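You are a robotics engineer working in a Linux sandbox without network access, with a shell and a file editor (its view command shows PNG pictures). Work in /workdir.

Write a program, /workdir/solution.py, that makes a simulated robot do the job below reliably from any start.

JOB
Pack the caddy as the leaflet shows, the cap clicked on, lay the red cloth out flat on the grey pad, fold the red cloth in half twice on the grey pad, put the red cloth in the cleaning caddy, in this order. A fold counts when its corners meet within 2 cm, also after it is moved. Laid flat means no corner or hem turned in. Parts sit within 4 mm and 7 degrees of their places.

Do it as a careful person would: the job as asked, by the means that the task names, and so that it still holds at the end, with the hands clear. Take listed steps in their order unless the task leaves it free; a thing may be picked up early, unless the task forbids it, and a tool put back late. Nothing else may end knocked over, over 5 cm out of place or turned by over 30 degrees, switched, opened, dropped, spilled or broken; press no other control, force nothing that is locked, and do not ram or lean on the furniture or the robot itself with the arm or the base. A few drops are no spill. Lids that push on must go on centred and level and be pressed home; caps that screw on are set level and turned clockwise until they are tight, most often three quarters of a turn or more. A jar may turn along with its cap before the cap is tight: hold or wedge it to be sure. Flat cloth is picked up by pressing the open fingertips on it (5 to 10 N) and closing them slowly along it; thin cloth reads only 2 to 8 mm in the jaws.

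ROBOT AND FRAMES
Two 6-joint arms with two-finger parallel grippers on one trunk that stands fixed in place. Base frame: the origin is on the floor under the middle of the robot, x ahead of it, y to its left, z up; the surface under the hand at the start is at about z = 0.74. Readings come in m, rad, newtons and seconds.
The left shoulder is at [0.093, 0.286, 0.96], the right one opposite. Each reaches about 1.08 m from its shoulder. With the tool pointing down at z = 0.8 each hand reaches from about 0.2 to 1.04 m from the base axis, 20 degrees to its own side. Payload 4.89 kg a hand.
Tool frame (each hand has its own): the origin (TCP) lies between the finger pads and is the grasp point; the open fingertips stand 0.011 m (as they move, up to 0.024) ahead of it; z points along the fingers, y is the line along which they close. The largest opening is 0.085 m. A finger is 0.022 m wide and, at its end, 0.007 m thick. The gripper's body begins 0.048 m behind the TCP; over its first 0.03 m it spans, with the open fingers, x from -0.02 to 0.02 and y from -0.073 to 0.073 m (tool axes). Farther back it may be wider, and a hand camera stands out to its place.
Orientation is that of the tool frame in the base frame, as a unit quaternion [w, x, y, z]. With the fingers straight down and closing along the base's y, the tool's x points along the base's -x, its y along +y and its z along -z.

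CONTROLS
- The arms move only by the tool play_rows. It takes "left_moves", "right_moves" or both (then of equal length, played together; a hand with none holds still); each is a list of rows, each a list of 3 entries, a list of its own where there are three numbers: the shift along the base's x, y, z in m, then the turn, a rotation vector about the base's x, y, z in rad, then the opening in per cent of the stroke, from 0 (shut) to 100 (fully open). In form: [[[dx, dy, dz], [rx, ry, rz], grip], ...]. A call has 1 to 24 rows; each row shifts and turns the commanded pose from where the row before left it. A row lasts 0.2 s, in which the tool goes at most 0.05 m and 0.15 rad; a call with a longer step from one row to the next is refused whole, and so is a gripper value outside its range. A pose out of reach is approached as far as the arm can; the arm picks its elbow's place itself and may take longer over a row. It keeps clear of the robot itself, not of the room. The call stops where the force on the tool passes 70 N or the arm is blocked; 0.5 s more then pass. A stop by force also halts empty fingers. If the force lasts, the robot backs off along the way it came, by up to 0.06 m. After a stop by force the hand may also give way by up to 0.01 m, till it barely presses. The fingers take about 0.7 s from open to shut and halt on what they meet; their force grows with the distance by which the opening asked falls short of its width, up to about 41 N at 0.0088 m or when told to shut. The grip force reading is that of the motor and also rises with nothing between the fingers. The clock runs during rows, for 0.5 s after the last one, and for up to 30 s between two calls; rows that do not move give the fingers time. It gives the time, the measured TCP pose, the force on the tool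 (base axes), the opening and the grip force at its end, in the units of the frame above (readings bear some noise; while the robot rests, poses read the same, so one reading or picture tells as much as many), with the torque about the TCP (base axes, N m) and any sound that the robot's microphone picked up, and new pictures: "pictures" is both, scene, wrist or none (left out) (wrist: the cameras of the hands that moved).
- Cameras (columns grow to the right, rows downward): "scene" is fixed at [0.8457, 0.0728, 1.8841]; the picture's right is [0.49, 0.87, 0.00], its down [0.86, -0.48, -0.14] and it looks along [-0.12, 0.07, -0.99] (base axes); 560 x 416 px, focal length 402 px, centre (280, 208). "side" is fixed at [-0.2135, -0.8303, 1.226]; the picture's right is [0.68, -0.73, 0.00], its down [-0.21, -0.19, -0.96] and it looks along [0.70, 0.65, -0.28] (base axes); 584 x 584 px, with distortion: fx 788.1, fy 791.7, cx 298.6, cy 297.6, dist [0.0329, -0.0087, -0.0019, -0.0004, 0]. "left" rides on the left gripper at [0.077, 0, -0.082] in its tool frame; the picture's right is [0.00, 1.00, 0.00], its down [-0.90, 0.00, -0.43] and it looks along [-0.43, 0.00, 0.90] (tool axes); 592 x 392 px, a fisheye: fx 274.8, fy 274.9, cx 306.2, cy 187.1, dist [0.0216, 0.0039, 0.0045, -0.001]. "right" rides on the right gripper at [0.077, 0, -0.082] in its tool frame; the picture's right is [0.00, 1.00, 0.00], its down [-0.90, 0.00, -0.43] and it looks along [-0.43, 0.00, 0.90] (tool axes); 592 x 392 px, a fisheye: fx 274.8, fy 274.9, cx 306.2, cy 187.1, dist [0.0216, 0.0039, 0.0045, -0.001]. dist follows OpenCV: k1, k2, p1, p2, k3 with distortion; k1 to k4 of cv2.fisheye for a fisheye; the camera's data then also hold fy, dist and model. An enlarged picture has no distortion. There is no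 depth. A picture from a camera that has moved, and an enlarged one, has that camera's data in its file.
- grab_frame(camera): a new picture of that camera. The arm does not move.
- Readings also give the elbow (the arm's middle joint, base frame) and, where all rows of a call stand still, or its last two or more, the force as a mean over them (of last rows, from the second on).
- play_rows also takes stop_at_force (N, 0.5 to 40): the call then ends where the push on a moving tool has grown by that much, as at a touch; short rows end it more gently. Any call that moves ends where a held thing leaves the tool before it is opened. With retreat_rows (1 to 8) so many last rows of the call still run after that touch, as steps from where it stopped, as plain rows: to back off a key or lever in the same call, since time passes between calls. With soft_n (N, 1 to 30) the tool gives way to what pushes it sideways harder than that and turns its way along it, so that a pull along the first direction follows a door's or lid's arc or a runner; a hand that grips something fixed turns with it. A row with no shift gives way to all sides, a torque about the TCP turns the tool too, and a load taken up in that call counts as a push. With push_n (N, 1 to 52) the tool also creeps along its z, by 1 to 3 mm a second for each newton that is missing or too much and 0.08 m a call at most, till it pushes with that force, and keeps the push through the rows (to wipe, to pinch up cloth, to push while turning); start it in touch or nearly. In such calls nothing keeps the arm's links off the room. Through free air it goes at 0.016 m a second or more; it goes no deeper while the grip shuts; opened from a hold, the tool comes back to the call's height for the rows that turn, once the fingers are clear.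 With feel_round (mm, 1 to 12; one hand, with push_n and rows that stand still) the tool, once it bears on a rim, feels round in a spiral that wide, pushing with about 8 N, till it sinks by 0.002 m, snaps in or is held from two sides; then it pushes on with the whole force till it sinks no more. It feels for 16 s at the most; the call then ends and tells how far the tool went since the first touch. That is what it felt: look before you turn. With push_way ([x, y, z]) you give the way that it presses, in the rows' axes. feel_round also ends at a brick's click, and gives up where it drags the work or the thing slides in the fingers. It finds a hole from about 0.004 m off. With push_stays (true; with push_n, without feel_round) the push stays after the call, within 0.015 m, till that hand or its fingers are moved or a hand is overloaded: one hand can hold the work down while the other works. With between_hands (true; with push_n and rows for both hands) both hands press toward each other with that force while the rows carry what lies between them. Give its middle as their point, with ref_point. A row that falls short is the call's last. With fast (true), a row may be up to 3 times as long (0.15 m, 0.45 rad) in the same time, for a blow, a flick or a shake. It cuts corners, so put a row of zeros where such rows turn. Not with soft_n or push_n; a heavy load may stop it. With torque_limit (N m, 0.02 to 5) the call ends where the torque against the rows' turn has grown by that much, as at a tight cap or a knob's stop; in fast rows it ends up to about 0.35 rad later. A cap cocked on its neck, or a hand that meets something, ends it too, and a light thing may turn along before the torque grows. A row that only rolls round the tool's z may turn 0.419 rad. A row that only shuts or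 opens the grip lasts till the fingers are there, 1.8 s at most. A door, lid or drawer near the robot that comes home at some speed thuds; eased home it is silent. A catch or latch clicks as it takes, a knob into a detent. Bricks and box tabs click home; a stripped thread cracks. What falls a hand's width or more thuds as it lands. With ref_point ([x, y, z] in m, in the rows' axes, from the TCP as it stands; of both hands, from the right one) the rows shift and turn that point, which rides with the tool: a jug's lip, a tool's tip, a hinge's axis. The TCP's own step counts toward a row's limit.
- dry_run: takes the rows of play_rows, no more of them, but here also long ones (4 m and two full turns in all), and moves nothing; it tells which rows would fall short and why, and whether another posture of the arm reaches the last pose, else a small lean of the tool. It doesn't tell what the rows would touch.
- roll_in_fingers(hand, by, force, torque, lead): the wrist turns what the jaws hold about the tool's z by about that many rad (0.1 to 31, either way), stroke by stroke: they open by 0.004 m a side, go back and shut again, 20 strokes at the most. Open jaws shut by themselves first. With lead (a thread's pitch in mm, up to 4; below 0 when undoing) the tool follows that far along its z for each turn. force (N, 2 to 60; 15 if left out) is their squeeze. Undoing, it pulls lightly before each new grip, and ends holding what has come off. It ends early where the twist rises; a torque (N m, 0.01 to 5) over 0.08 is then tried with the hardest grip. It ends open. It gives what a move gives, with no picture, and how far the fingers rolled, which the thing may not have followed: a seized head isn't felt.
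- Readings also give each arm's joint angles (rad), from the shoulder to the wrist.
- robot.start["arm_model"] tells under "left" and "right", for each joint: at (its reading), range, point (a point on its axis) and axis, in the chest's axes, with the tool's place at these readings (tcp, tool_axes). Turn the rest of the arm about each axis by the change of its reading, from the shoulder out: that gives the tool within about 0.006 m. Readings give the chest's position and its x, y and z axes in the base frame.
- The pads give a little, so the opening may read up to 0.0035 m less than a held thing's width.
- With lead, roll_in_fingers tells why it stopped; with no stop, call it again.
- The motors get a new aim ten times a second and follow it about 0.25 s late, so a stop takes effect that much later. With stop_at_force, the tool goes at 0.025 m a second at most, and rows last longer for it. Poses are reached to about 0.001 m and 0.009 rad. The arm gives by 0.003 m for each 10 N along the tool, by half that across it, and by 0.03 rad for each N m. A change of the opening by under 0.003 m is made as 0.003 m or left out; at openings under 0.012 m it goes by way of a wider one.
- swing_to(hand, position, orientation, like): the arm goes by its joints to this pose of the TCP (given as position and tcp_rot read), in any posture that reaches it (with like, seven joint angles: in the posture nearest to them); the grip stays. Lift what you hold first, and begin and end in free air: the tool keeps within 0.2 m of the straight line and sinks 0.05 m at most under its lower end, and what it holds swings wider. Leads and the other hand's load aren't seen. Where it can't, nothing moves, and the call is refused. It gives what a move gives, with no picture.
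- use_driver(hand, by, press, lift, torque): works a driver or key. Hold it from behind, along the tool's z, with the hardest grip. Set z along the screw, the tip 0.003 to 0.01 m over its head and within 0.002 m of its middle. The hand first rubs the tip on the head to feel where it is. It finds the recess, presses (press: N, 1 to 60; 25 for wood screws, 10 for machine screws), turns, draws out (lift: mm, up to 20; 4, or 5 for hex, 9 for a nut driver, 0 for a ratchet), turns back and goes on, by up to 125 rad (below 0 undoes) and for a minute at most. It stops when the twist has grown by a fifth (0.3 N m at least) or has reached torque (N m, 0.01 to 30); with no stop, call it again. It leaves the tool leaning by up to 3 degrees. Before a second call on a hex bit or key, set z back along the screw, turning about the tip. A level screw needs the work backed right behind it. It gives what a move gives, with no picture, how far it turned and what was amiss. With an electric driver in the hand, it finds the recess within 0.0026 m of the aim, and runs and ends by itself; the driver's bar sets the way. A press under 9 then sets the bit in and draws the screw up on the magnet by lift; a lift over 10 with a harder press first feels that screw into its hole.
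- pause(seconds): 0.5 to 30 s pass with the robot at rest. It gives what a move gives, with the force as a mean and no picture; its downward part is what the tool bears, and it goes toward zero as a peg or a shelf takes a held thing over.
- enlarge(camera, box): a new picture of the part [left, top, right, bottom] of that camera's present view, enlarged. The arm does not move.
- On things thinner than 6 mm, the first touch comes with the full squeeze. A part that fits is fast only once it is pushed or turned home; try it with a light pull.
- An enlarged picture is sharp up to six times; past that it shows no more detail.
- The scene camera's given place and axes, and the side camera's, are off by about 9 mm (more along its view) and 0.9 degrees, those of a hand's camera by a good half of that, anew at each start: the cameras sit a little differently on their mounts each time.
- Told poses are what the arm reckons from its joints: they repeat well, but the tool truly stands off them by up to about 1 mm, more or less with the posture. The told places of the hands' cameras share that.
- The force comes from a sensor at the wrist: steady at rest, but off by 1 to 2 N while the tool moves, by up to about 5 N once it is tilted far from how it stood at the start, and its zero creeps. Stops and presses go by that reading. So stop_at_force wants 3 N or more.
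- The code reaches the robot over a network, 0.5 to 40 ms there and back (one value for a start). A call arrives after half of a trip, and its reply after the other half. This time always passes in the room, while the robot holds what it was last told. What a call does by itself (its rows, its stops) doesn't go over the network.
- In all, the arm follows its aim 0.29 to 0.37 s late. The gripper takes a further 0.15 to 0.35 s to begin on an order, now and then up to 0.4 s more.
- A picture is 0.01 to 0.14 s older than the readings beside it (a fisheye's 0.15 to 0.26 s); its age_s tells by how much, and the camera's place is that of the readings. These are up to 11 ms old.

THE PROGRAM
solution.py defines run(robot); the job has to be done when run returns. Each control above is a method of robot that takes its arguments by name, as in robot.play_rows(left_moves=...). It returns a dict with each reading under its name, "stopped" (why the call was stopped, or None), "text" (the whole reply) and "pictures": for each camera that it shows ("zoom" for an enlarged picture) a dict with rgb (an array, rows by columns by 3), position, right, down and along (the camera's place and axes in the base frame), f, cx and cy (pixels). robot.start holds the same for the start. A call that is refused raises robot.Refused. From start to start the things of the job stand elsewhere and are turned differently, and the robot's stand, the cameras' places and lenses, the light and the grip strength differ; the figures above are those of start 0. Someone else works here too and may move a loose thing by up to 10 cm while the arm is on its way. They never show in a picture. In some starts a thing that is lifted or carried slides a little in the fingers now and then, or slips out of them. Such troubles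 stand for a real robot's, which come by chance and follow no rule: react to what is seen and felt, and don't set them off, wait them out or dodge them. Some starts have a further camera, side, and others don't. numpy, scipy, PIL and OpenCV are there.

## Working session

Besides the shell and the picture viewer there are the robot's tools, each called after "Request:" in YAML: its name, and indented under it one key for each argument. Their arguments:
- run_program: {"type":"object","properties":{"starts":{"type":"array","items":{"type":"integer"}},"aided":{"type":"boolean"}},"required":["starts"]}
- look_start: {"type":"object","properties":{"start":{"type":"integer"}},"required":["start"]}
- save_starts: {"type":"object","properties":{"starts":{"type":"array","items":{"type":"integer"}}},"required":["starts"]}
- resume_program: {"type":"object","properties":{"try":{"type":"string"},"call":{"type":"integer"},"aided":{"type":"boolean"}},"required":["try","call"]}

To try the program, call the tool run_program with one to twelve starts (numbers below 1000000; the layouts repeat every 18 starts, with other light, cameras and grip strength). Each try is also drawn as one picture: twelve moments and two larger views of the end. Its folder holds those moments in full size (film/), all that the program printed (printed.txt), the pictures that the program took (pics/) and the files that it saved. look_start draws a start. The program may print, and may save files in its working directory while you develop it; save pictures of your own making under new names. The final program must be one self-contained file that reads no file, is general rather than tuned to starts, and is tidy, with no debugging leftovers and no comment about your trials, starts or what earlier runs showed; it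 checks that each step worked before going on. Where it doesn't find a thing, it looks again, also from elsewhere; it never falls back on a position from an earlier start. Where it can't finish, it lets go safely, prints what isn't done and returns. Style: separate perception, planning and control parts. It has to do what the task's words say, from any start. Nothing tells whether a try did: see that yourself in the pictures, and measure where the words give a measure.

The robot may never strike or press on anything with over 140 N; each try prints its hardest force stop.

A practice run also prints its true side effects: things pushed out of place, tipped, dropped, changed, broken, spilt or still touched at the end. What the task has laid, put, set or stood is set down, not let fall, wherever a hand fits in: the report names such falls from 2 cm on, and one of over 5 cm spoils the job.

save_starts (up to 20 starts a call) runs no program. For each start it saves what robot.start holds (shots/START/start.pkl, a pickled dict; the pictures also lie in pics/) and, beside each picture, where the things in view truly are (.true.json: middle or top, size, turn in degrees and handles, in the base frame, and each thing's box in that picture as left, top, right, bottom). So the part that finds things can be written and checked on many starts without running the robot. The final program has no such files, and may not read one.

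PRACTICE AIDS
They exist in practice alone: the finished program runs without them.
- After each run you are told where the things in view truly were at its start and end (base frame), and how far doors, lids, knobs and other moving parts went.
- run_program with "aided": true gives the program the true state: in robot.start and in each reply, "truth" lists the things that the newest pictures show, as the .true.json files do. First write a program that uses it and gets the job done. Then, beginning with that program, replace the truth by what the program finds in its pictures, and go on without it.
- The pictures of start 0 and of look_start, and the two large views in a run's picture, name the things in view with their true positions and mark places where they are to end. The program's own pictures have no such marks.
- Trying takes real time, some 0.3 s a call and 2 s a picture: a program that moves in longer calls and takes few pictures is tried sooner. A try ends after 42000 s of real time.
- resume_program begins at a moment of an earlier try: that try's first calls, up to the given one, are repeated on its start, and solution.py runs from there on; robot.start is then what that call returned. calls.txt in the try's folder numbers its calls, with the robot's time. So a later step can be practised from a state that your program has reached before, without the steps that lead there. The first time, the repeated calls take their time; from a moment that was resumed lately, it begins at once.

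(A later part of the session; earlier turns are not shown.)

View /workdir/v/a.png

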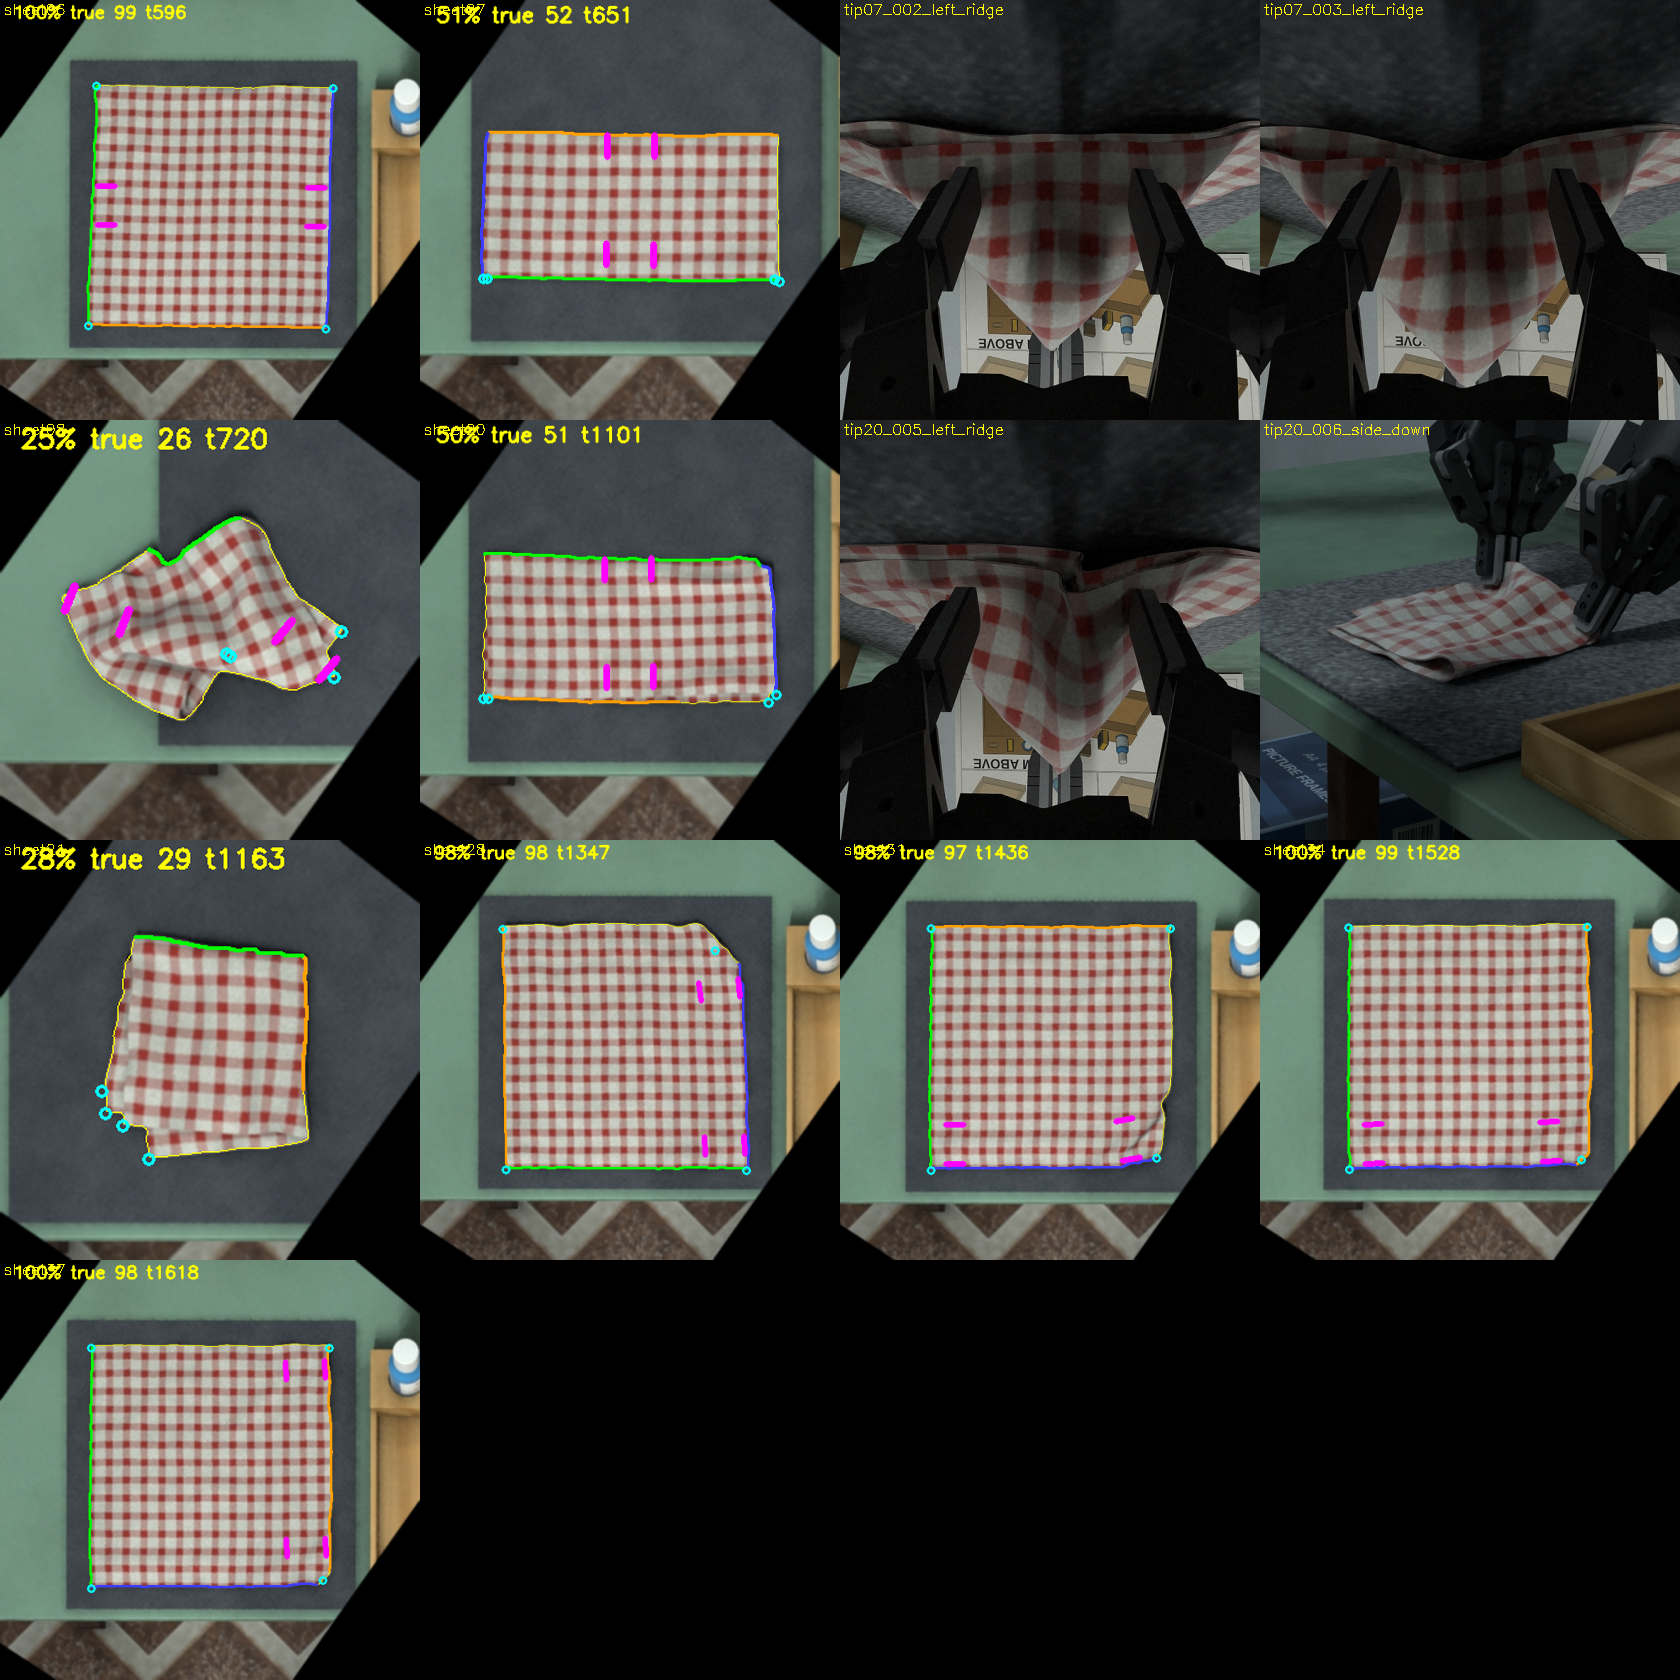

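```bash
cd /workdir/dev; awk '/CHECKPOINT fold1/{f=1} /SHEET 8 |SHEET 22/{f=0} f' ../runs/043_start37/log.txt | cut -c1-220 | head -64; cat t_folds.py; for r in 030 031; do python3 t_folds.py $r; done
```

```text
CHECKPOINT fold1 t 650.6 pics 92 real 1633
  PLAN cost 1.6 way [ 1. -0.  0.]  l [ 0.692 -0.12   0.747] yaw -0.01 lean 0.56 draw 0 -> [ 0.8   -0.075  0.751] swing -1.56 lean 0.14 r [ 0.802 -0.122  0.747] yaw 3.13 lean 0.14 draw 0 -> [ 0.8   -0.186  0.751] swing -1
    t656.3 18  l [ 0.6388 -0.1187  0.8373] gap 60.1 gf 0 F [ 1.6  0.2 -2. ]  
    t661.8 30  r [ 0.7334 -0.1981  0.8575] gap 42.4 gf 0 F [ 1.6 -0.8  0.8]  
    t663.7 30  r [ 0.8043 -0.1225  0.8101] gap 42.4 gf 0 F [ 1.2  0.1 -0.8]  
    t665.8 4 {'stop_at_force': 5.0} r [ 0.8057 -0.1219  0.7752] gap 42.4 gf 0 F [ 0.6 -0.8  0.6]  
    t667.7 6 {'push_n': 7.0} r [ 0.806  -0.1219  0.769 ] gap 42.4 gf 0 F [-1.1 -0.2  8.2]  
  press right F 8.2 off 4 z 0.7476
    t672.6 13  r [ 0.8062 -0.1221  0.7711] gap 3.2 gf 36 F [0.4 0.1 5.6]  
    t674.1 4  r [ 0.8055 -0.122   0.7857] gap 3.2 gf 36 F [ 0.4 -0.4 -0.1]  
  PINCHED ['r gap 3.2 gf 36']
    t676.4 8  r [ 0.793  -0.1214  0.8416] gap 3.2 gf 36 F [ 0.5  0.  -0.3]  
    t679.1 10  l [ 0.6786 -0.1206  0.7885] gap 60.1 gf 0 F [ 2.   0.6 -2. ]  
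  hollow under 0.46405228758169936
    t681.9 5  l [ 0.6587 -0.1197  0.8269] gap 60.1 gf 0 F [ 1.4 -0.1 -2.5]  
    t683.0 2  r [ 0.7881 -0.1215  0.8543] gap 3.2 gf 35 F [0.9 0.1 0.6]  
    t685.3 8  l [ 0.6793 -0.1201  0.7877] gap 60.1 gf 0 F [ 1.4 -0.2 -2. ]  
  hollow under 0.13725490196078433
    t688.2 1  l [ 0.6793 -0.12    0.7876] gap 0.0 gf 28 F [ 1.6 -0.1 -2.3]  
    t690.3 7  l [ 0.6867 -0.1199  0.8412] gap 0.0 gf 28 F [ 0.6  0.8 -1.1] r [ 0.8065 -0.1214  0.8422] gap 3.2 gf 36 F [ 0.9 -0.7 -0.2]  
  PINCHED ['l gap 0.0 gf 28', 'r gap 3.2 gf 36']
TROUBLE afresh the fingers did not catch both layers
    t691.8 1  l [ 0.6868 -0.12    0.8413] gap 30.0 gf 0 F [ 0.6  0.8 -1.2]  
    t692.9 2  l [ 0.6867 -0.12    0.8912] gap 30.0 gf 0 F [ 0.   0.5 -0.5]  
    t697.3 18  l [0.4505 0.499  1.0497] gap 30.0 gf 0 F [-0.1 -0.7  0.3]  
    t703.0 43  r [ 0.8169 -0.1777  1.1322] gap 3.2 gf 37 F [ 0.9 -0.9 -0.5]  
    t707.5 43  r [0.7219 0.0638 0.7747] gap 3.2 gf 36 F [ 1.5 -0.9  0.7]  
    t710.5 8  r [0.7217 0.0642 0.7724] gap 42.4 gf 0 F [1.3 0.1 0.7]  
    t711.4 1  r [0.7223 0.0627 0.8126] gap 42.4 gf 0 F [ 1.1 -0.4 -0.9]  
    t717.0 33  r [ 0.5263 -0.342   0.9824] gap 42.4 gf 0 F [ 0.  -0.4  0.2]  
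    t719.5 33  r [ 0.4503 -0.5003  1.0488] gap 42.4 gf 0 F [ 1.4 -0.4  0.3]  
overview caddy err [ 1.3 -1.2  0.8] yaw -0.1/-90.0 heap (array([0.6975, 0.    , 0.7705]), array([0.0719, 0.0941, 0.03  ]))
CHECKPOINT fold1 t 1100.6 pics 123 real 3551
  PLAN cost 1.6 way [ 1. -0.  0.]  l [ 0.691 -0.125  0.747] yaw 0.01 lean 0.56 draw 0 -> [ 0.8   -0.075  0.751] swing -1.58 lean 0.14 r [ 0.802 -0.124  0.747] yaw 3.15 lean 0.14 draw -0 -> [ 0.8   -0.186  0.751] swing -1
    t1106.7 19  l [ 0.6373 -0.1265  0.8383] gap 60.8 gf 0 F [ 1.3  0.2 -1.6]  
    t1112.2 30  r [ 0.7334 -0.2004  0.8586] gap 41.6 gf 0 F [ 1.2 -1.3  0.8]  
    t1114.1 30  r [ 0.804  -0.1251  0.8105] gap 41.6 gf 0 F [ 0.8 -0.5 -0.2]  
    t1116.2 4 {'stop_at_force': 5.0} r [ 0.8049 -0.1244  0.7746] gap 41.6 gf 0 F [1.5 0.  0.9]  
    t1118.1 6 {'push_n': 7.0} r [ 0.8051 -0.1244  0.7692] gap 42.0 gf 0 F [-0.4 -1.1  7. ]  
  press right F 7.0 off -5 z 0.7478
    t1123.2 13  r [ 0.805  -0.1242  0.7711] gap 3.2 gf 35 F [ 0.8 -0.1  6.2]  
    t1124.7 4  r [ 0.805  -0.124   0.7859] gap 3.2 gf 36 F [ 1.2 -0.3 -0.2]  
  PINCHED ['r gap 3.2 gf 36']
    t1127.0 8  r [ 0.7929 -0.1242  0.842 ] gap 3.2 gf 36 F [ 1.3 -1.  -0.2]  
    t1129.7 10  l [ 0.6782 -0.1254  0.7878] gap 60.8 gf 0 F [ 1.1  0.2 -2. ]  
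  hollow under 0.2549019607843137
    t1132.9 1  l [ 0.6782 -0.1254  0.7879] gap 3.6 gf 36 F [ 1.2  0.2 -1.8]  
    t1135.0 7  l [ 0.6857 -0.1244  0.8409] gap 3.6 gf 36 F [ 0.1  0.2 -0.9] r [ 0.8071 -0.1236  0.8419] gap 3.2 gf 35 F [ 0.4 -0.8  0.5]  
  PINCHED ['l gap 3.6 gf 36', 'r gap 3.2 gf 35']
    t1140.6 48  l [ 0.535  -0.0717  0.9006] gap 3.6 gf 36 F [-0.2  0.   0.7] r [ 0.534  -0.1887  0.9001] gap 3.2 gf 36 F [ 0.5 -0.6 -0.1]  
    t1146.0 48  l [ 0.8063 -0.0691  0.7802] gap 3.6 gf 36 F [-3.3 -0.3  7.6] r [ 0.8105 -0.1884  0.7739] gap 3.2 gf 36 F [ 0.5 -0.3  1.7]  
  SHOT down 0.27 [[694, -39, 745], [655, -72, 746], [662, -66, 745], [713, -36, 745]] 0.779 ['l gap 3.6 gf 36', 'r gap 3.2 gf 36']
    t1149.3 1  l [ 0.8065 -0.0687  0.7813] gap 21.6 gf 0 F [-0.9  0.1  1.1] r [ 0.8104 -0.1883  0.7743] gap 22.0 gf 0 F [ 0.5 -1.   2.7]  
    t1151.3 6  l [ 0.8439 -0.0682  0.7843] gap 21.6 gf 0 F [ 0.2 -0.4 -0.5] r [ 0.8501 -0.1897  0.7907] gap 22.0 gf 0 F [ 1.9 -0.5  0.6]  
    t1152.2 1  l [ 0.8433 -0.0673  0.8294] gap 21.6 gf 0 F [-0.4  0.3  0.3] r [ 0.8487 -0.1905  0.8298] gap 22.0 gf 0 F [ 1.  -0.2 -0.1]  
    t1157.1 21  l [0.4494 0.5004 1.0498] gap 21.6 gf 0 F [ 0.2 -0.3  0.4]  
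    t1161.7 19  r [ 0.4489 -0.4997  1.0494] gap 22.0 gf 0 F [ 1.9 -0.7  0. ]  
overview caddy err [ 1.2 -1.2  0.8] yaw -0.1/-90.0 heap (array([ 0.744 , -0.1211,  0.7705]), array([0.0809, 0.0849, 0.03  ]))
SHEET 21  area 0.285 true 0.29 [[692, -37, 747], [655, -72, 748], [682, -51, 745], [710, -34, 745]] hems ['142/110', '109/95'] t1163 real 3783
  QUAD [[818, -199], [836, -56], [654, -29], [668, -199]] len [144. 184. 170. 151.] blunt [ 1.  5. 38.  3.] dents [ 4. 26. 26.  2.] bulge 2
FOLD 2 its sides measure [144, 184, 170, 151] mm pairs 01 51 12 34 23 33 30 18 02 17 13 67
CHECKPOINT fold2 t 1162.7 pics 127 real 3783
TROUBLE afresh the fold is not neat: its sides measure [144, 184, 170, 151] mm
overview caddy err [ 1.2 -1.2  0.8] yaw -0.1/-90.0 heap (array([ 0.744 , -0.1211,  0.7705]), array([0.0809, 0.0849, 0.03  ]))
import sys,re,glob,numpy as np,ast
for d in sorted(sum((glob.glob('/workdir/runs/%s*_start*'%a) for a in sys.argv[1:]),[])):
    L=open(d+'/log.txt').read().split('\n'); sh=q=None; par=''
    for l in L:
        if l.startswith('START'): par=l[l.index('{'):]
        if l.startswith('SHEET'): sh=l
        if l.startswith('  QUAD'): q=l
        if l.startswith(('FOLD','STOWED','  EVEN','CHECKPOINT flat')) and sh and '[[' in sh:
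            tc=np.array(ast.literal_eval(sh[sh.index('[['):sh.index(']]')+2]),float); qc=np.array(ast.literal_eval(q[q.index('[['):q.index(']]')+2]),float)
            ex=qc[1]+qc[0]-qc[2]-qc[3]; ex/=np.linalg.norm(ex); ey=np.array([-ex[1],ex[0]])
            k=np.linalg.norm(tc[:,None,:2]-qc[None],axis=2).argmin(1); r=np.c_[(tc[:,:2]-qc[k])@np.array([ex,ey]).T,tc[:,2]-745]
            o=np.lexsort((tc[:,2],k))
            print(d[14:],l[:22].strip().split(' pairs')[0][:15],'yaw %.0f'%np.degrees(np.arctan2(ex[1],ex[0])),' '.join('c%d#%d(%d,%d,%d)'%(k[i],i,*r[i].round()) for i in o),q[q.index('len'):].replace('. ',' ').replace('.]',']'))
030_start0 CHECKPOINT flat yaw 1 c0#3(-8,8,10) c1#2(-3,-3,0) c2#1(0,-3,0) c3#0(1,3,0) len [297 298 295 298] blunt [9 6 3 2] dents [6 4 2 6] bulge 2
030_start0 FOLD 1 None yaw 0 c0#2(0,6,6) c0#3(-9,9,14) c3#0(1,4,0) c3#1(16,19,2) len [148 300 149 295] blunt [5 2 2 2] dents [5 1 1 6] bulge 1
030_start0 FOLD 2 None yaw -10 c0#2(0,-1,4) c0#0(-67,6,9) c0#1(-67,57,10) c0#3(-7,5,13) len [145 149 143 141] blunt [0 4 1 2] dents [2 3 2 3] bulge 2
030_start0 STOWED yaw 0 c3#2(2,7,5) c3#0(1,58,6) c3#1(38,59,14) c3#3(11,7,15) len [148 150 139 145] blunt [6 4 5 4] dents [5 4 3 5] bulge 5
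030_start1 CHECKPOINT flat yaw 0 c0#1(-1,2,0) c1#0(1,1,0) c2#3(0,-2,2) c3#2(5,2,0) len [293 295 294 298] blunt [3 1 3 5] dents [2 2 4 4] bulge 3
030_start1 FOLD 1 None yaw -0 c1#1(-7,-1,0) c1#0(1,1,1) c2#2(1,-14,3) c2#3(5,-4,4) len [147 299 148 301] blunt [2 0 8 3] dents [2 6 6 2] bulge 2
030_start1 FOLD 2 its outl yaw -7 c1#2(-4,-13,0) c1#3(-35,-20,0) c1#1(0,-14,2) c1#0(1,0,6) len [158 143 147 156] blunt [31  0  1  1] dents [23  3  3 23] bulge 3
030_start1 STOWED yaw 2 c1#0(-14,5,2) c1#1(6,-55,2) c1#3(-54,-22,2) c1#2(-9,-23,4) len [153 127 142 149] blunt [ 7 16  1 17] dents [13 14 11 11] bulge 8
030_start11 CHECKPOINT flat yaw -2 c0#2(-1,2,0) c1#1(-1,-2,0) c2#0(2,-3,0) c3#3(1,1,0) len [294 299 296 295] blunt [4 4 3 2] dents [3 2 2 2] bulge 2
030_start11 FOLD 1 None yaw -0 c0#1(-4,4,2) c0#2(1,2,4) c3#0(2,3,0) c3#3(8,1,3) len [149 300 148 300] blunt [1 2 2 3] dents [1 1 1 2] bulge 2
030_start11 FOLD 2 None yaw -7 c0#3(-66,23,0) c0#0(-12,2,1) c0#1(3,8,3) c0#2(1,0,3) len [137 148 145 153] blunt [1 3 0 3] dents [3 2 2 4] bulge 3
030_start11 STOWED yaw 1 c3#0(1,18,2) c3#2(4,2,2) c3#3(7,50,2) c3#1(8,21,4) len [144 139 147 141] blunt [ 5  2 14  4] dents [ 3 15 10  5] bulge 10
030_start14 CHECKPOINT flat yaw -1 c0#2(-1,1,0) c1#3(-4,1,1) c2#0(2,-4,8) c3#1(0,3,0) len [294 298 298 297] blunt [1 3 6 4] dents [2 4 4 3] bulge 2
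030_start14 FOLD 1 None yaw 0 c0#3(-5,5,1) c0#2(-1,3,3) c3#0(0,6,0) c3#1(5,3,1) len [151 299 148 299] blunt [2 2 2 5] dents [1 1 3 4] bulge 1
030_start14 FOLD 2 None yaw -2 c0#0(0,19,4) c0#1(-16,11,6) c0#3(3,21,6) c0#2(-6,3,7) len [160 148 144 152] blunt [ 4 14  5  2] dents [9 9 4 3] bulge 3
030_start14 STOWED yaw 26 c3#0(13,-4,2) c3#2(1,25,2) c3#3(15,-2,5) c3#1(54,17,8) len [149 119 103 143] blunt [13  9  3 12] dents [15  9  9 10] bulge 6
030_start15 CHECKPOINT flat yaw -0 c0#0(-3,1,3) c1#3(-3,-2,2) c2#2(4,-2,8) c3#1(3,3,0) len [291 296 297 296] blunt [1 4 5 5] dents [3 3 4 5] bulge 3
030_start15 FOLD 1 None yaw -0 c1#0(-2,-7,0) c1#3(-9,-4,2) c2#1(10,-13,9) c2#2(2,-2,13) len [147 295 148 301] blunt [8 7 4 2] dents [6 5 3 6] bulge 2
030_start15 FOLD 2 its side yaw 7 c1#0(-2,-3,0) c1#1(5,-39,0) c1#2(-1,-38,0) c1#3(-17,0,3) len [164 145 140 152] blunt [26  4  4  1] dents [18  5  3 18] bulge 2
030_start15 STOWED yaw -1 c2#2(13,-30,2) c2#1(15,-21,3) c2#0(3,-2,4) c2#3(-2,1,13) len [145 147 140 148] blunt [ 1 11  2  7] dents [9 8 6 5] bulge 3
030_start16 CHECKPOINT flat yaw -2 c0#2(-3,-1,0) c1#1(0,-2,0) c2#0(3,-2,0) c3#3(0,1,0) len [294 298 295 297] blunt [3 2 3 2] dents [2 2 3 2] bulge 2
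030_start16 FOLD 1 None yaw -0 c1#2(-1,-4,0) c1#1(-5,-1,1) c2#3(6,-4,0) c2#0(1,-1,4) len [149 301 149 299] blunt [1 4 1 2] dents [3 3 2 1] bulge 2
030_start16 FOLD 2 None yaw 4 c1#2(3,-3,0) c1#3(0,-11,0) c1#0(-48,-4,2) c1#1(-2,-8,4) len [138 144 148 151] blunt [6 3 6 2] dents [4 4 4 5] bulge 2
030_start16 STOWED yaw 10 c1#0(-23,-2,2) c1#3(-5,-17,3) c1#2(-5,-6,7) c1#1(-24,1,13) len [109 149 127 141] blunt [12  9  8  0] dents [10  6 10 14] bulge 3
030_start2 CHECKPOINT flat yaw -1 c0#2(1,2,2) c1#1(-8,-9,9) c2#0(5,-2,0) c3#3(2,3,10) len [292 299 297 295] blunt [2 9 4 4] dents [6 6 3 2] bulge 2
030_start2 FOLD 1 None yaw 0 c1#2(1,-6,2) c1#1(-13,-9,12) c2#0(4,-2,0) c2#3(7,-3,0) len [145 299 150 298] blunt [1 6 3 2] dents [6 6 2 2] bulge 2
030_start2 FOLD 2 None yaw 6 c1#2(0,-3,0) c1#0(-12,-34,2) c1#3(0,-16,4) c1#1(-23,-1,14) len [143 151 141 142] blunt [10  4  3  3] dents [9 4 3 8] bulge 5
030_start4 CHECKPOINT flat yaw -0 c0#1(-1,1,1) c1#2(-6,-2,2) c2#3(4,-5,11) c3#0(3,1,0) len [298 298 296 299] blunt [1 5 8 3] dents [3 5 6 2] bulge 1
030_start4 FOLD 1 its outl yaw 1 c0#2(-6,1,4) c0#1(-2,9,6) c3#3(13,18,0) c3#0(0,3,4) len [144 297 152 298] blunt [5 3 3 2] dents [4 9 2 3] bulge 1
031_start1 CHECKPOINT flat yaw 1 c0#3(-5,1,0) c1#0(-2,-1,7) c2#1(1,-2,7) c3#2(3,1,0) len [295 298 297 298] blunt [6 0 2 3] dents [4 1 4 3] bulge 2
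031_start1 FOLD 1 None yaw 0 c2#0(4,0,0) c2#1(4,-4,11) c3#3(6,5,7) c3#2(5,0,9) len [294 150 300 149] blunt [1 1 4 6] dents [3 3 6 5] bulge 4
031_start1 FOLD 2 None yaw -11 c2#1(13,3,1) c2#0(-1,-2,9) c2#3(-2,-9,10) c2#2(-1,-3,11) len [145 148 152 150] blunt [1 1 2 5] dents [2 2 3 3] bulge 3
031_start1 STOWED yaw 2 c1#1(-12,1,7) c1#2(-2,-16,7) c1#0(-15,-1,19) c1#3(-25,0,24) len [150 161 149 145] blunt [ 3 12  4  3] dents [10  9  2  4] bulge 3
031_start10 CHECKPOINT flat yaw 0 c0#1(-4,-1,0) c1#0(-1,-1,1) c2#3(2,-2,0) c3#2(1,3,8) len [295 298 298 298] blunt [3 0 3 5] dents [3 2 3 3] bulge 2
031_start10 FOLD 1 None yaw 1 c2#0(3,1,0) c2#3(4,0,2) c3#1(3,1,2) c3#2(4,1,9) len [298 148 297 149] blunt [2 0 1 5] dents [1 1 4 4] bulge 2
031_start12 CHECKPOINT flat yaw 1 c0#1(-2,-2,7) c1#2(-6,3,0) c2#3(-1,-3,0) c3#0(0,0,0) len [293 297 295 296] blunt [2 5 2 1] dents [5 4 2 2] bulge 3
031_start12 FOLD 1 None yaw 0 c2#2(5,1,6) c2#3(4,-2,7) c3#1(3,2,0) c3#0(4,0,1) len [296 148 298 147] blunt [2 1 5 4] dents [2 4 5 2] bulge 3
031_start12 FOLD 2 None yaw -11 c3#0(1,1,1) c3#1(0,4,4) c3#3(8,0,11) c3#2(0,1,12) len [139 147 154 149] blunt [2 8 3 2] dents [6 6 2 2] bulge 2
031_start3 CHECKPOINT flat yaw 1 c0#1(-5,0,0) c1#0(-3,1,0) c2#3(-2,-2,4) c3#2(0,3,0) len [295 297 294 297] blunt [3 1 2 5] dents [2 2 3 4] bulge 2
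031_start3 FOLD 1 None yaw 0 c1#1(-9,-3,0) c1#0(-1,-2,1) c2#2(-1,-5,3) c2#3(5,-4,8) len [146 300 149 299] blunt [1 1 6 3] dents [1 4 4 2] bulge 3
031_start3 FOLD 2 its side yaw -13 c2#0(6,-19,0) c2#1(2,-26,2) c2#3(28,-5,7) c2#2(0,-26,8) len [150 158 169 149] blunt [ 2  1 22  4] dents [ 2 19 19  2] bulge 3
031_start8 CHECKPOINT flat yaw -1 c0#2(-8,4,11) c1#1(-2,-3,0) c2#0(3,-5,6) c3#3(-1,1,0) len [295 297 293 297] blunt [7 3 4 3] dents [5 2 4 5] bulge 2
031_start8 FOLD 1 None yaw 0 c2#1(2,-7,0) c2#0(6,-6,8) c3#2(4,1,0) c3#3(0,5,3) len [298 148 300 147] blunt [1 2 7 5] dents [2 4 5 4] bulge 4
031_start8 FOLD 2 its side yaw -13 c2#0(10,-19,1) c2#1(1,-25,1) c2#2(3,-23,2) c2#3(25,-3,8) len [149 155 167 147] blunt [ 3  1 21  2] dents [ 2 17 17  2] bulge 2
031_start9 CHECKPOINT flat yaw 1 c0#1(-1,-1,0) c1#0(-3,-1,8) c2#3(0,0,4) c3#2(3,4,5) len [292 298 298 298] blunt [2 1 0 6] dents [1 1 4 4] bulge 2
031_start9 FOLD 1 None yaw 0 c1#1(-4,-3,0) c1#0(-1,-2,3) c2#2(0,-4,0) c2#3(1,-2,5) len [147 298 149 300] blunt [1 1 3 1] dents [2 2 2 1] bulge 2
031_start9 FOLD 2 None yaw -8 c2#0(6,1,0) c2#1(1,-3,0) c2#2(0,-4,1) c2#3(6,0,9) len [147 153 150 150] blunt [3 1 4 3] dents [2 2 3 2] bulge 2
031_start9 STOWED yaw 15 c2#1(-3,-22,-62) c2#0(28,-9,41) c2#3(32,-31,45) c3#2(-24,59,-35) len [ 90 158 160 179] blunt [ 5  4  0 14] dents [ 4 24  9 15] bulge 6
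```

```bash
cd /workdir/runs; for r in 03[2-9] 04[0-2]; do for d in ${r}_*; do echo "== $d"; grep -E "SHOT|CORNERS|EVEN|STOWED" $d/log.txt | cut -c1-150 | head -7; done; done 2>/dev/null | head -120
```

```text
== 032_start9
  SHOT lifted 0.17 [[740, 70, 745], [738, 68, 749], [736, 67, 752], [736, 70, 760]] 0.85 ['l gap 6.8 gf 11', 'r gap 60.5 gf 0']
  SHOT nipped 0.15 [[741, 70, 745], [739, 68, 749], [737, 66, 752], [736, 70, 761]] 0.851 ['l gap 6.8 gf 11', 'r gap 0.0 gf 17']
== 033_start9
  SHOT lifted 0.2 [[735, 65, 745], [725, 64, 745], [722, 63, 746], [742, 62, 749]] 0.827 ['l gap 21.6 gf 0', 'r gap 3.2 gf 21']
  SHOT turned 0.19 [[841, -144, 745], [841, -132, 745], [841, -129, 746], [838, -153, 748]] 0.828 ['l gap 21.6 gf 0', 'r gap 2.9 gf 21']
  SHOT over 0.19 [[758, -242, 759], [802, -242, 760], [830, -249, 756], [826, -278, 750]] 0.819 ['l gap 21.6 gf 0', 'r gap 2.9 gf 21']
  SHOT down 0.22 [[759, -285, 747], [802, -284, 749], [828, -297, 747], [825, -328, 748]] 0.778 ['l gap 21.6 gf 0', 'r gap 2.9 gf 21']
  SHOT stowed 0.23 [[759, -286, 748], [802, -286, 749], [828, -298, 747], [829, -322, 748]] 0.781 ['l gap 21.6 gf 0', 'r gap 41.9 gf 0']
STOWED pairs 01 43 12 29 23 24 30 79 02 70 13 45
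== 034_start9
  SHOT lifted 0.1 [[729, 101, 797], [717, 103, 780], [716, 103, 782], [712, 103, 800]] 0.896 ['l gap 5.2 gf 21', 'r gap 22.3 gf 0']
  SHOT nipped 0.08 [[722, 99, 798], [709, 98, 778], [708, 101, 783], [704, 100, 803]] 0.896 ['l gap 5.2 gf 21', 'r gap 4.0 gf 21']
  SHOT hang 0.08 [[778, 47, 779], [767, 39, 771], [763, 43, 773], [726, 62, 802]] 0.944 ['l gap 25.2 gf 0', 'r gap 4.0 gf 20']
  SHOT ferry 0.07 [[780, -179, 794], [773, -172, 784], [776, -169, 787], [799, -135, 819]] 0.957 ['l gap 25.2 gf 0', 'r gap 4.0 gf 20']
  SHOT comb 0.1 [[783, -206, 745], [785, -196, 745], [787, -193, 746], [813, -210, 754]] 0.889 ['l gap 25.2 gf 0', 'r gap 4.0 gf 21']
  SHOT down 0.25 [[793, -265, 747], [793, -263, 748], [795, -264, 749], [813, -283, 754]] 0.788 ['l gap 25.2 gf 0', 'r gap 4.9 gf 21']
  SHOT stowed 0.27 [[793, -266, 747], [793, -263, 748], [795, -264, 749], [813, -287, 754]] 0.766 ['l gap 25.2 gf 0', 'r gap 21.6 gf 0']
== 035_start9
  SHOT lifted 0.22 [[711, 55, 745], [706, 52, 745], [704, 51, 747], [711, 51, 752]] 0.824 ['l gap 2.0 gf 17', 'r gap 40.3 gf 0']
  SHOT relaxed 0.23 [[705, 61, 745], [700, 58, 745], [698, 57, 746], [706, 56, 754]] 0.802 ['l gap 42.5 gf 0', 'r gap 40.3 gf 0']
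  SHOT ferry 0.15 [[691, -216, 769], [659, -221, 802], [693, -131, 745], [726, -119, 745]] 0.928 ['l gap 42.5 gf 0', 'r gap 2.9 gf 6']
  SHOT comb 0.2 [[686, -220, 742], [657, -226, 757], [693, -131, 745], [728, -121, 745]] 0.873 ['l gap 42.5 gf 0', 'r gap 2.9 gf 6']
  SHOT down 0.3 [[675, -282, 747], [646, -314, 747], [703, -196, 767], [741, -205, 782]] 0.8 ['l gap 42.5 gf 0', 'r gap 2.9 gf 21']
  SHOT stowed 0.31 [[675, -282, 747], [646, -314, 747], [704, -196, 768], [741, -205, 782]] 0.8 ['l gap 42.5 gf 0', 'r gap 21.6 gf 0']
STOWED pairs 01 43 12 133 23 41 30 107 02 93 13 149
== 036_start9
  SHOT hang 0.11 [[774, 51, 750], [717, 38, 745], [715, 37, 746], [727, 46, 761]] 0.901 ['l gap 21.6 gf 0', 'r gap 10.8 gf 19']
  SHOT ferry 0.15 [[794, -212, 754], [735, -99, 745], [738, -98, 746], [793, -190, 769]] 0.909 ['l gap 21.6 gf 0', 'r gap 10.8 gf 19']
  SHOT down 0.31 [[803, -270, 747], [713, -202, 754], [718, -200, 767], [797, -283, 756]] 0.793 ['l gap 21.6 gf 0', 'r gap 10.4 gf 19']
  SHOT stowed 0.31 [[803, -270, 747], [712, -202, 754], [718, -200, 768], [797, -283, 756]] 0.793 ['l gap 21.6 gf 0', 'r gap 22.3 gf 0']
STOWED pairs 01 114 12 15 23 115 30 17 02 112 13 117
== 037_start9
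  SHOT hang 0.1 [[723, 58, 745], [718, 55, 745], [715, 53, 745], [720, 54, 757]] 0.877 ['l gap 21.6 gf 0', 'r gap 9.2 gf 19']
  SHOT ferry 0.1 [[804, -182, 745], [800, -177, 745], [796, -173, 745], [798, -180, 754]] 0.873 ['l gap 21.6 gf 0', 'r gap 8.8 gf 17']
  SHOT down 0.22 [[802, -256, 747], [799, -258, 749], [797, -258, 751], [802, -275, 755]] 0.784 ['l gap 21.6 gf 0', 'r gap 8.8 gf 17']
  SHOT stowed 0.24 [[802, -258, 747], [800, -259, 749], [797, -259, 751], [804, -276, 755]] 0.781 ['l gap 21.6 gf 0', 'r gap 78.5 gf 0']
STOWED pairs 01 3 12 4 23 19 30 20 02 6 13 18
== 038_start9
  SHOT hang 0.09 [[708, 44, 760], [696, 43, 763], [695, 54, 768], [687, 56, 779]] 0.902 ['l gap 21.6 gf 0', 'r gap 10.4 gf 18']
  SHOT ferry 0.09 [[788, -197, 762], [786, -187, 766], [796, -185, 770], [796, -176, 782]] 0.904 ['l gap 21.6 gf 0', 'r gap 10.4 gf 17']
  SHOT down 0.23 [[795, -255, 747], [795, -259, 749], [799, -260, 749], [803, -276, 755]] 0.783 ['l gap 21.6 gf 0', 'r gap 10.4 gf 18']
== 039_start9
  SHOT ferry 0.09 [[782, -190, 750], [780, -179, 754], [786, -177, 758], [789, -164, 776]] 0.898 ['l gap 21.6 gf 0', 'r gap 8.8 gf 15']
  SHOT down 0.23 [[796, -253, 747], [795, -255, 749], [795, -256, 751], [804, -275, 755]] 0.783 ['l gap 21.6 gf 0', 'r gap 9.2 gf 15']
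  SHOT stowed 0.25 [[796, -253, 747], [795, -255, 749], [795, -255, 751], [805, -273, 755]] 0.776 ['l gap 21.6 gf 0', 'r gap 75.6 gf 0']
STOWED pairs 01 3 12 2 23 21 30 23 02 5 13 21
  SHOT stroked 0.24 [[796, -253, 747], [795, -254, 749], [795, -255, 751], [803, -262, 759]] 0.776 ['l gap 21.6 gf 0', 'r gap 0.0 gf 17']
== 040_start9
  SHOT ferry 0.09 [[781, -190, 752], [780, -180, 757], [782, -178, 758], [783, -167, 775]] 0.902 ['l gap 21.6 gf 0', 'r gap 5.2 gf 21']
  SHOT opened 0.23 [[798, -255, 747], [798, -259, 749], [796, -258, 751], [798, -272, 757]] 0.78 ['l gap 21.6 gf 0', 'r gap 68.8 gf 0']
  SHOT stowed 0.23 [[798, -255, 747], [798, -259, 749], [796, -258, 751], [798, -272, 757]] 0.78 ['l gap 21.6 gf 0', 'r gap 0.0 gf 16']
  EVEN gained 6.2 pairs 01 3 12 10 23 18 30 13 02 8 13 10
  SHOT even 0.24 [[798, -254, 747], [799, -256, 749], [794, -252, 749], [799, -267, 756]] 0.778 ['l gap 21.6 gf 0', 'r gap 0.0 gf 17']
STOWED pairs 01 3 12 6 23 17 30 16 02 5 13 13
== 041_start9
  SHOT ferry 0.09 [[821, -201, 772], [813, -196, 769], [815, -195, 771], [814, -185, 786]] 0.899 ['l gap 21.6 gf 0', 'r gap 8.5 gf 19']
  SHOT down 0.22 [[820, -267, 747], [818, -267, 749], [823, -270, 749], [826, -290, 756]] 0.782 ['l gap 21.6 gf 0', 'r gap 8.5 gf 20']
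  SHOT opened 0.25 [[820, -267, 747], [818, -267, 749], [823, -269, 749], [827, -288, 755]] 0.774 ['l gap 21.6 gf 0', 'r gap 68.8 gf 0']
  SHOT stowed 0.26 [[820, -267, 747], [818, -267, 749], [823, -269, 748], [827, -286, 755]] 0.767 ['l gap 21.6 gf 0', 'r gap 0.0 gf 17']
  SHOT even 0.26 [[820, -267, 747], [818, -267, 749], [823, -269, 748], [827, -286, 755]] 0.767 ['l gap 21.6 gf 0', 'r gap 0.0 gf 16']
STOWED pairs 01 3 12 5 23 19 30 22 02 4 13 22
== 042_start9
```

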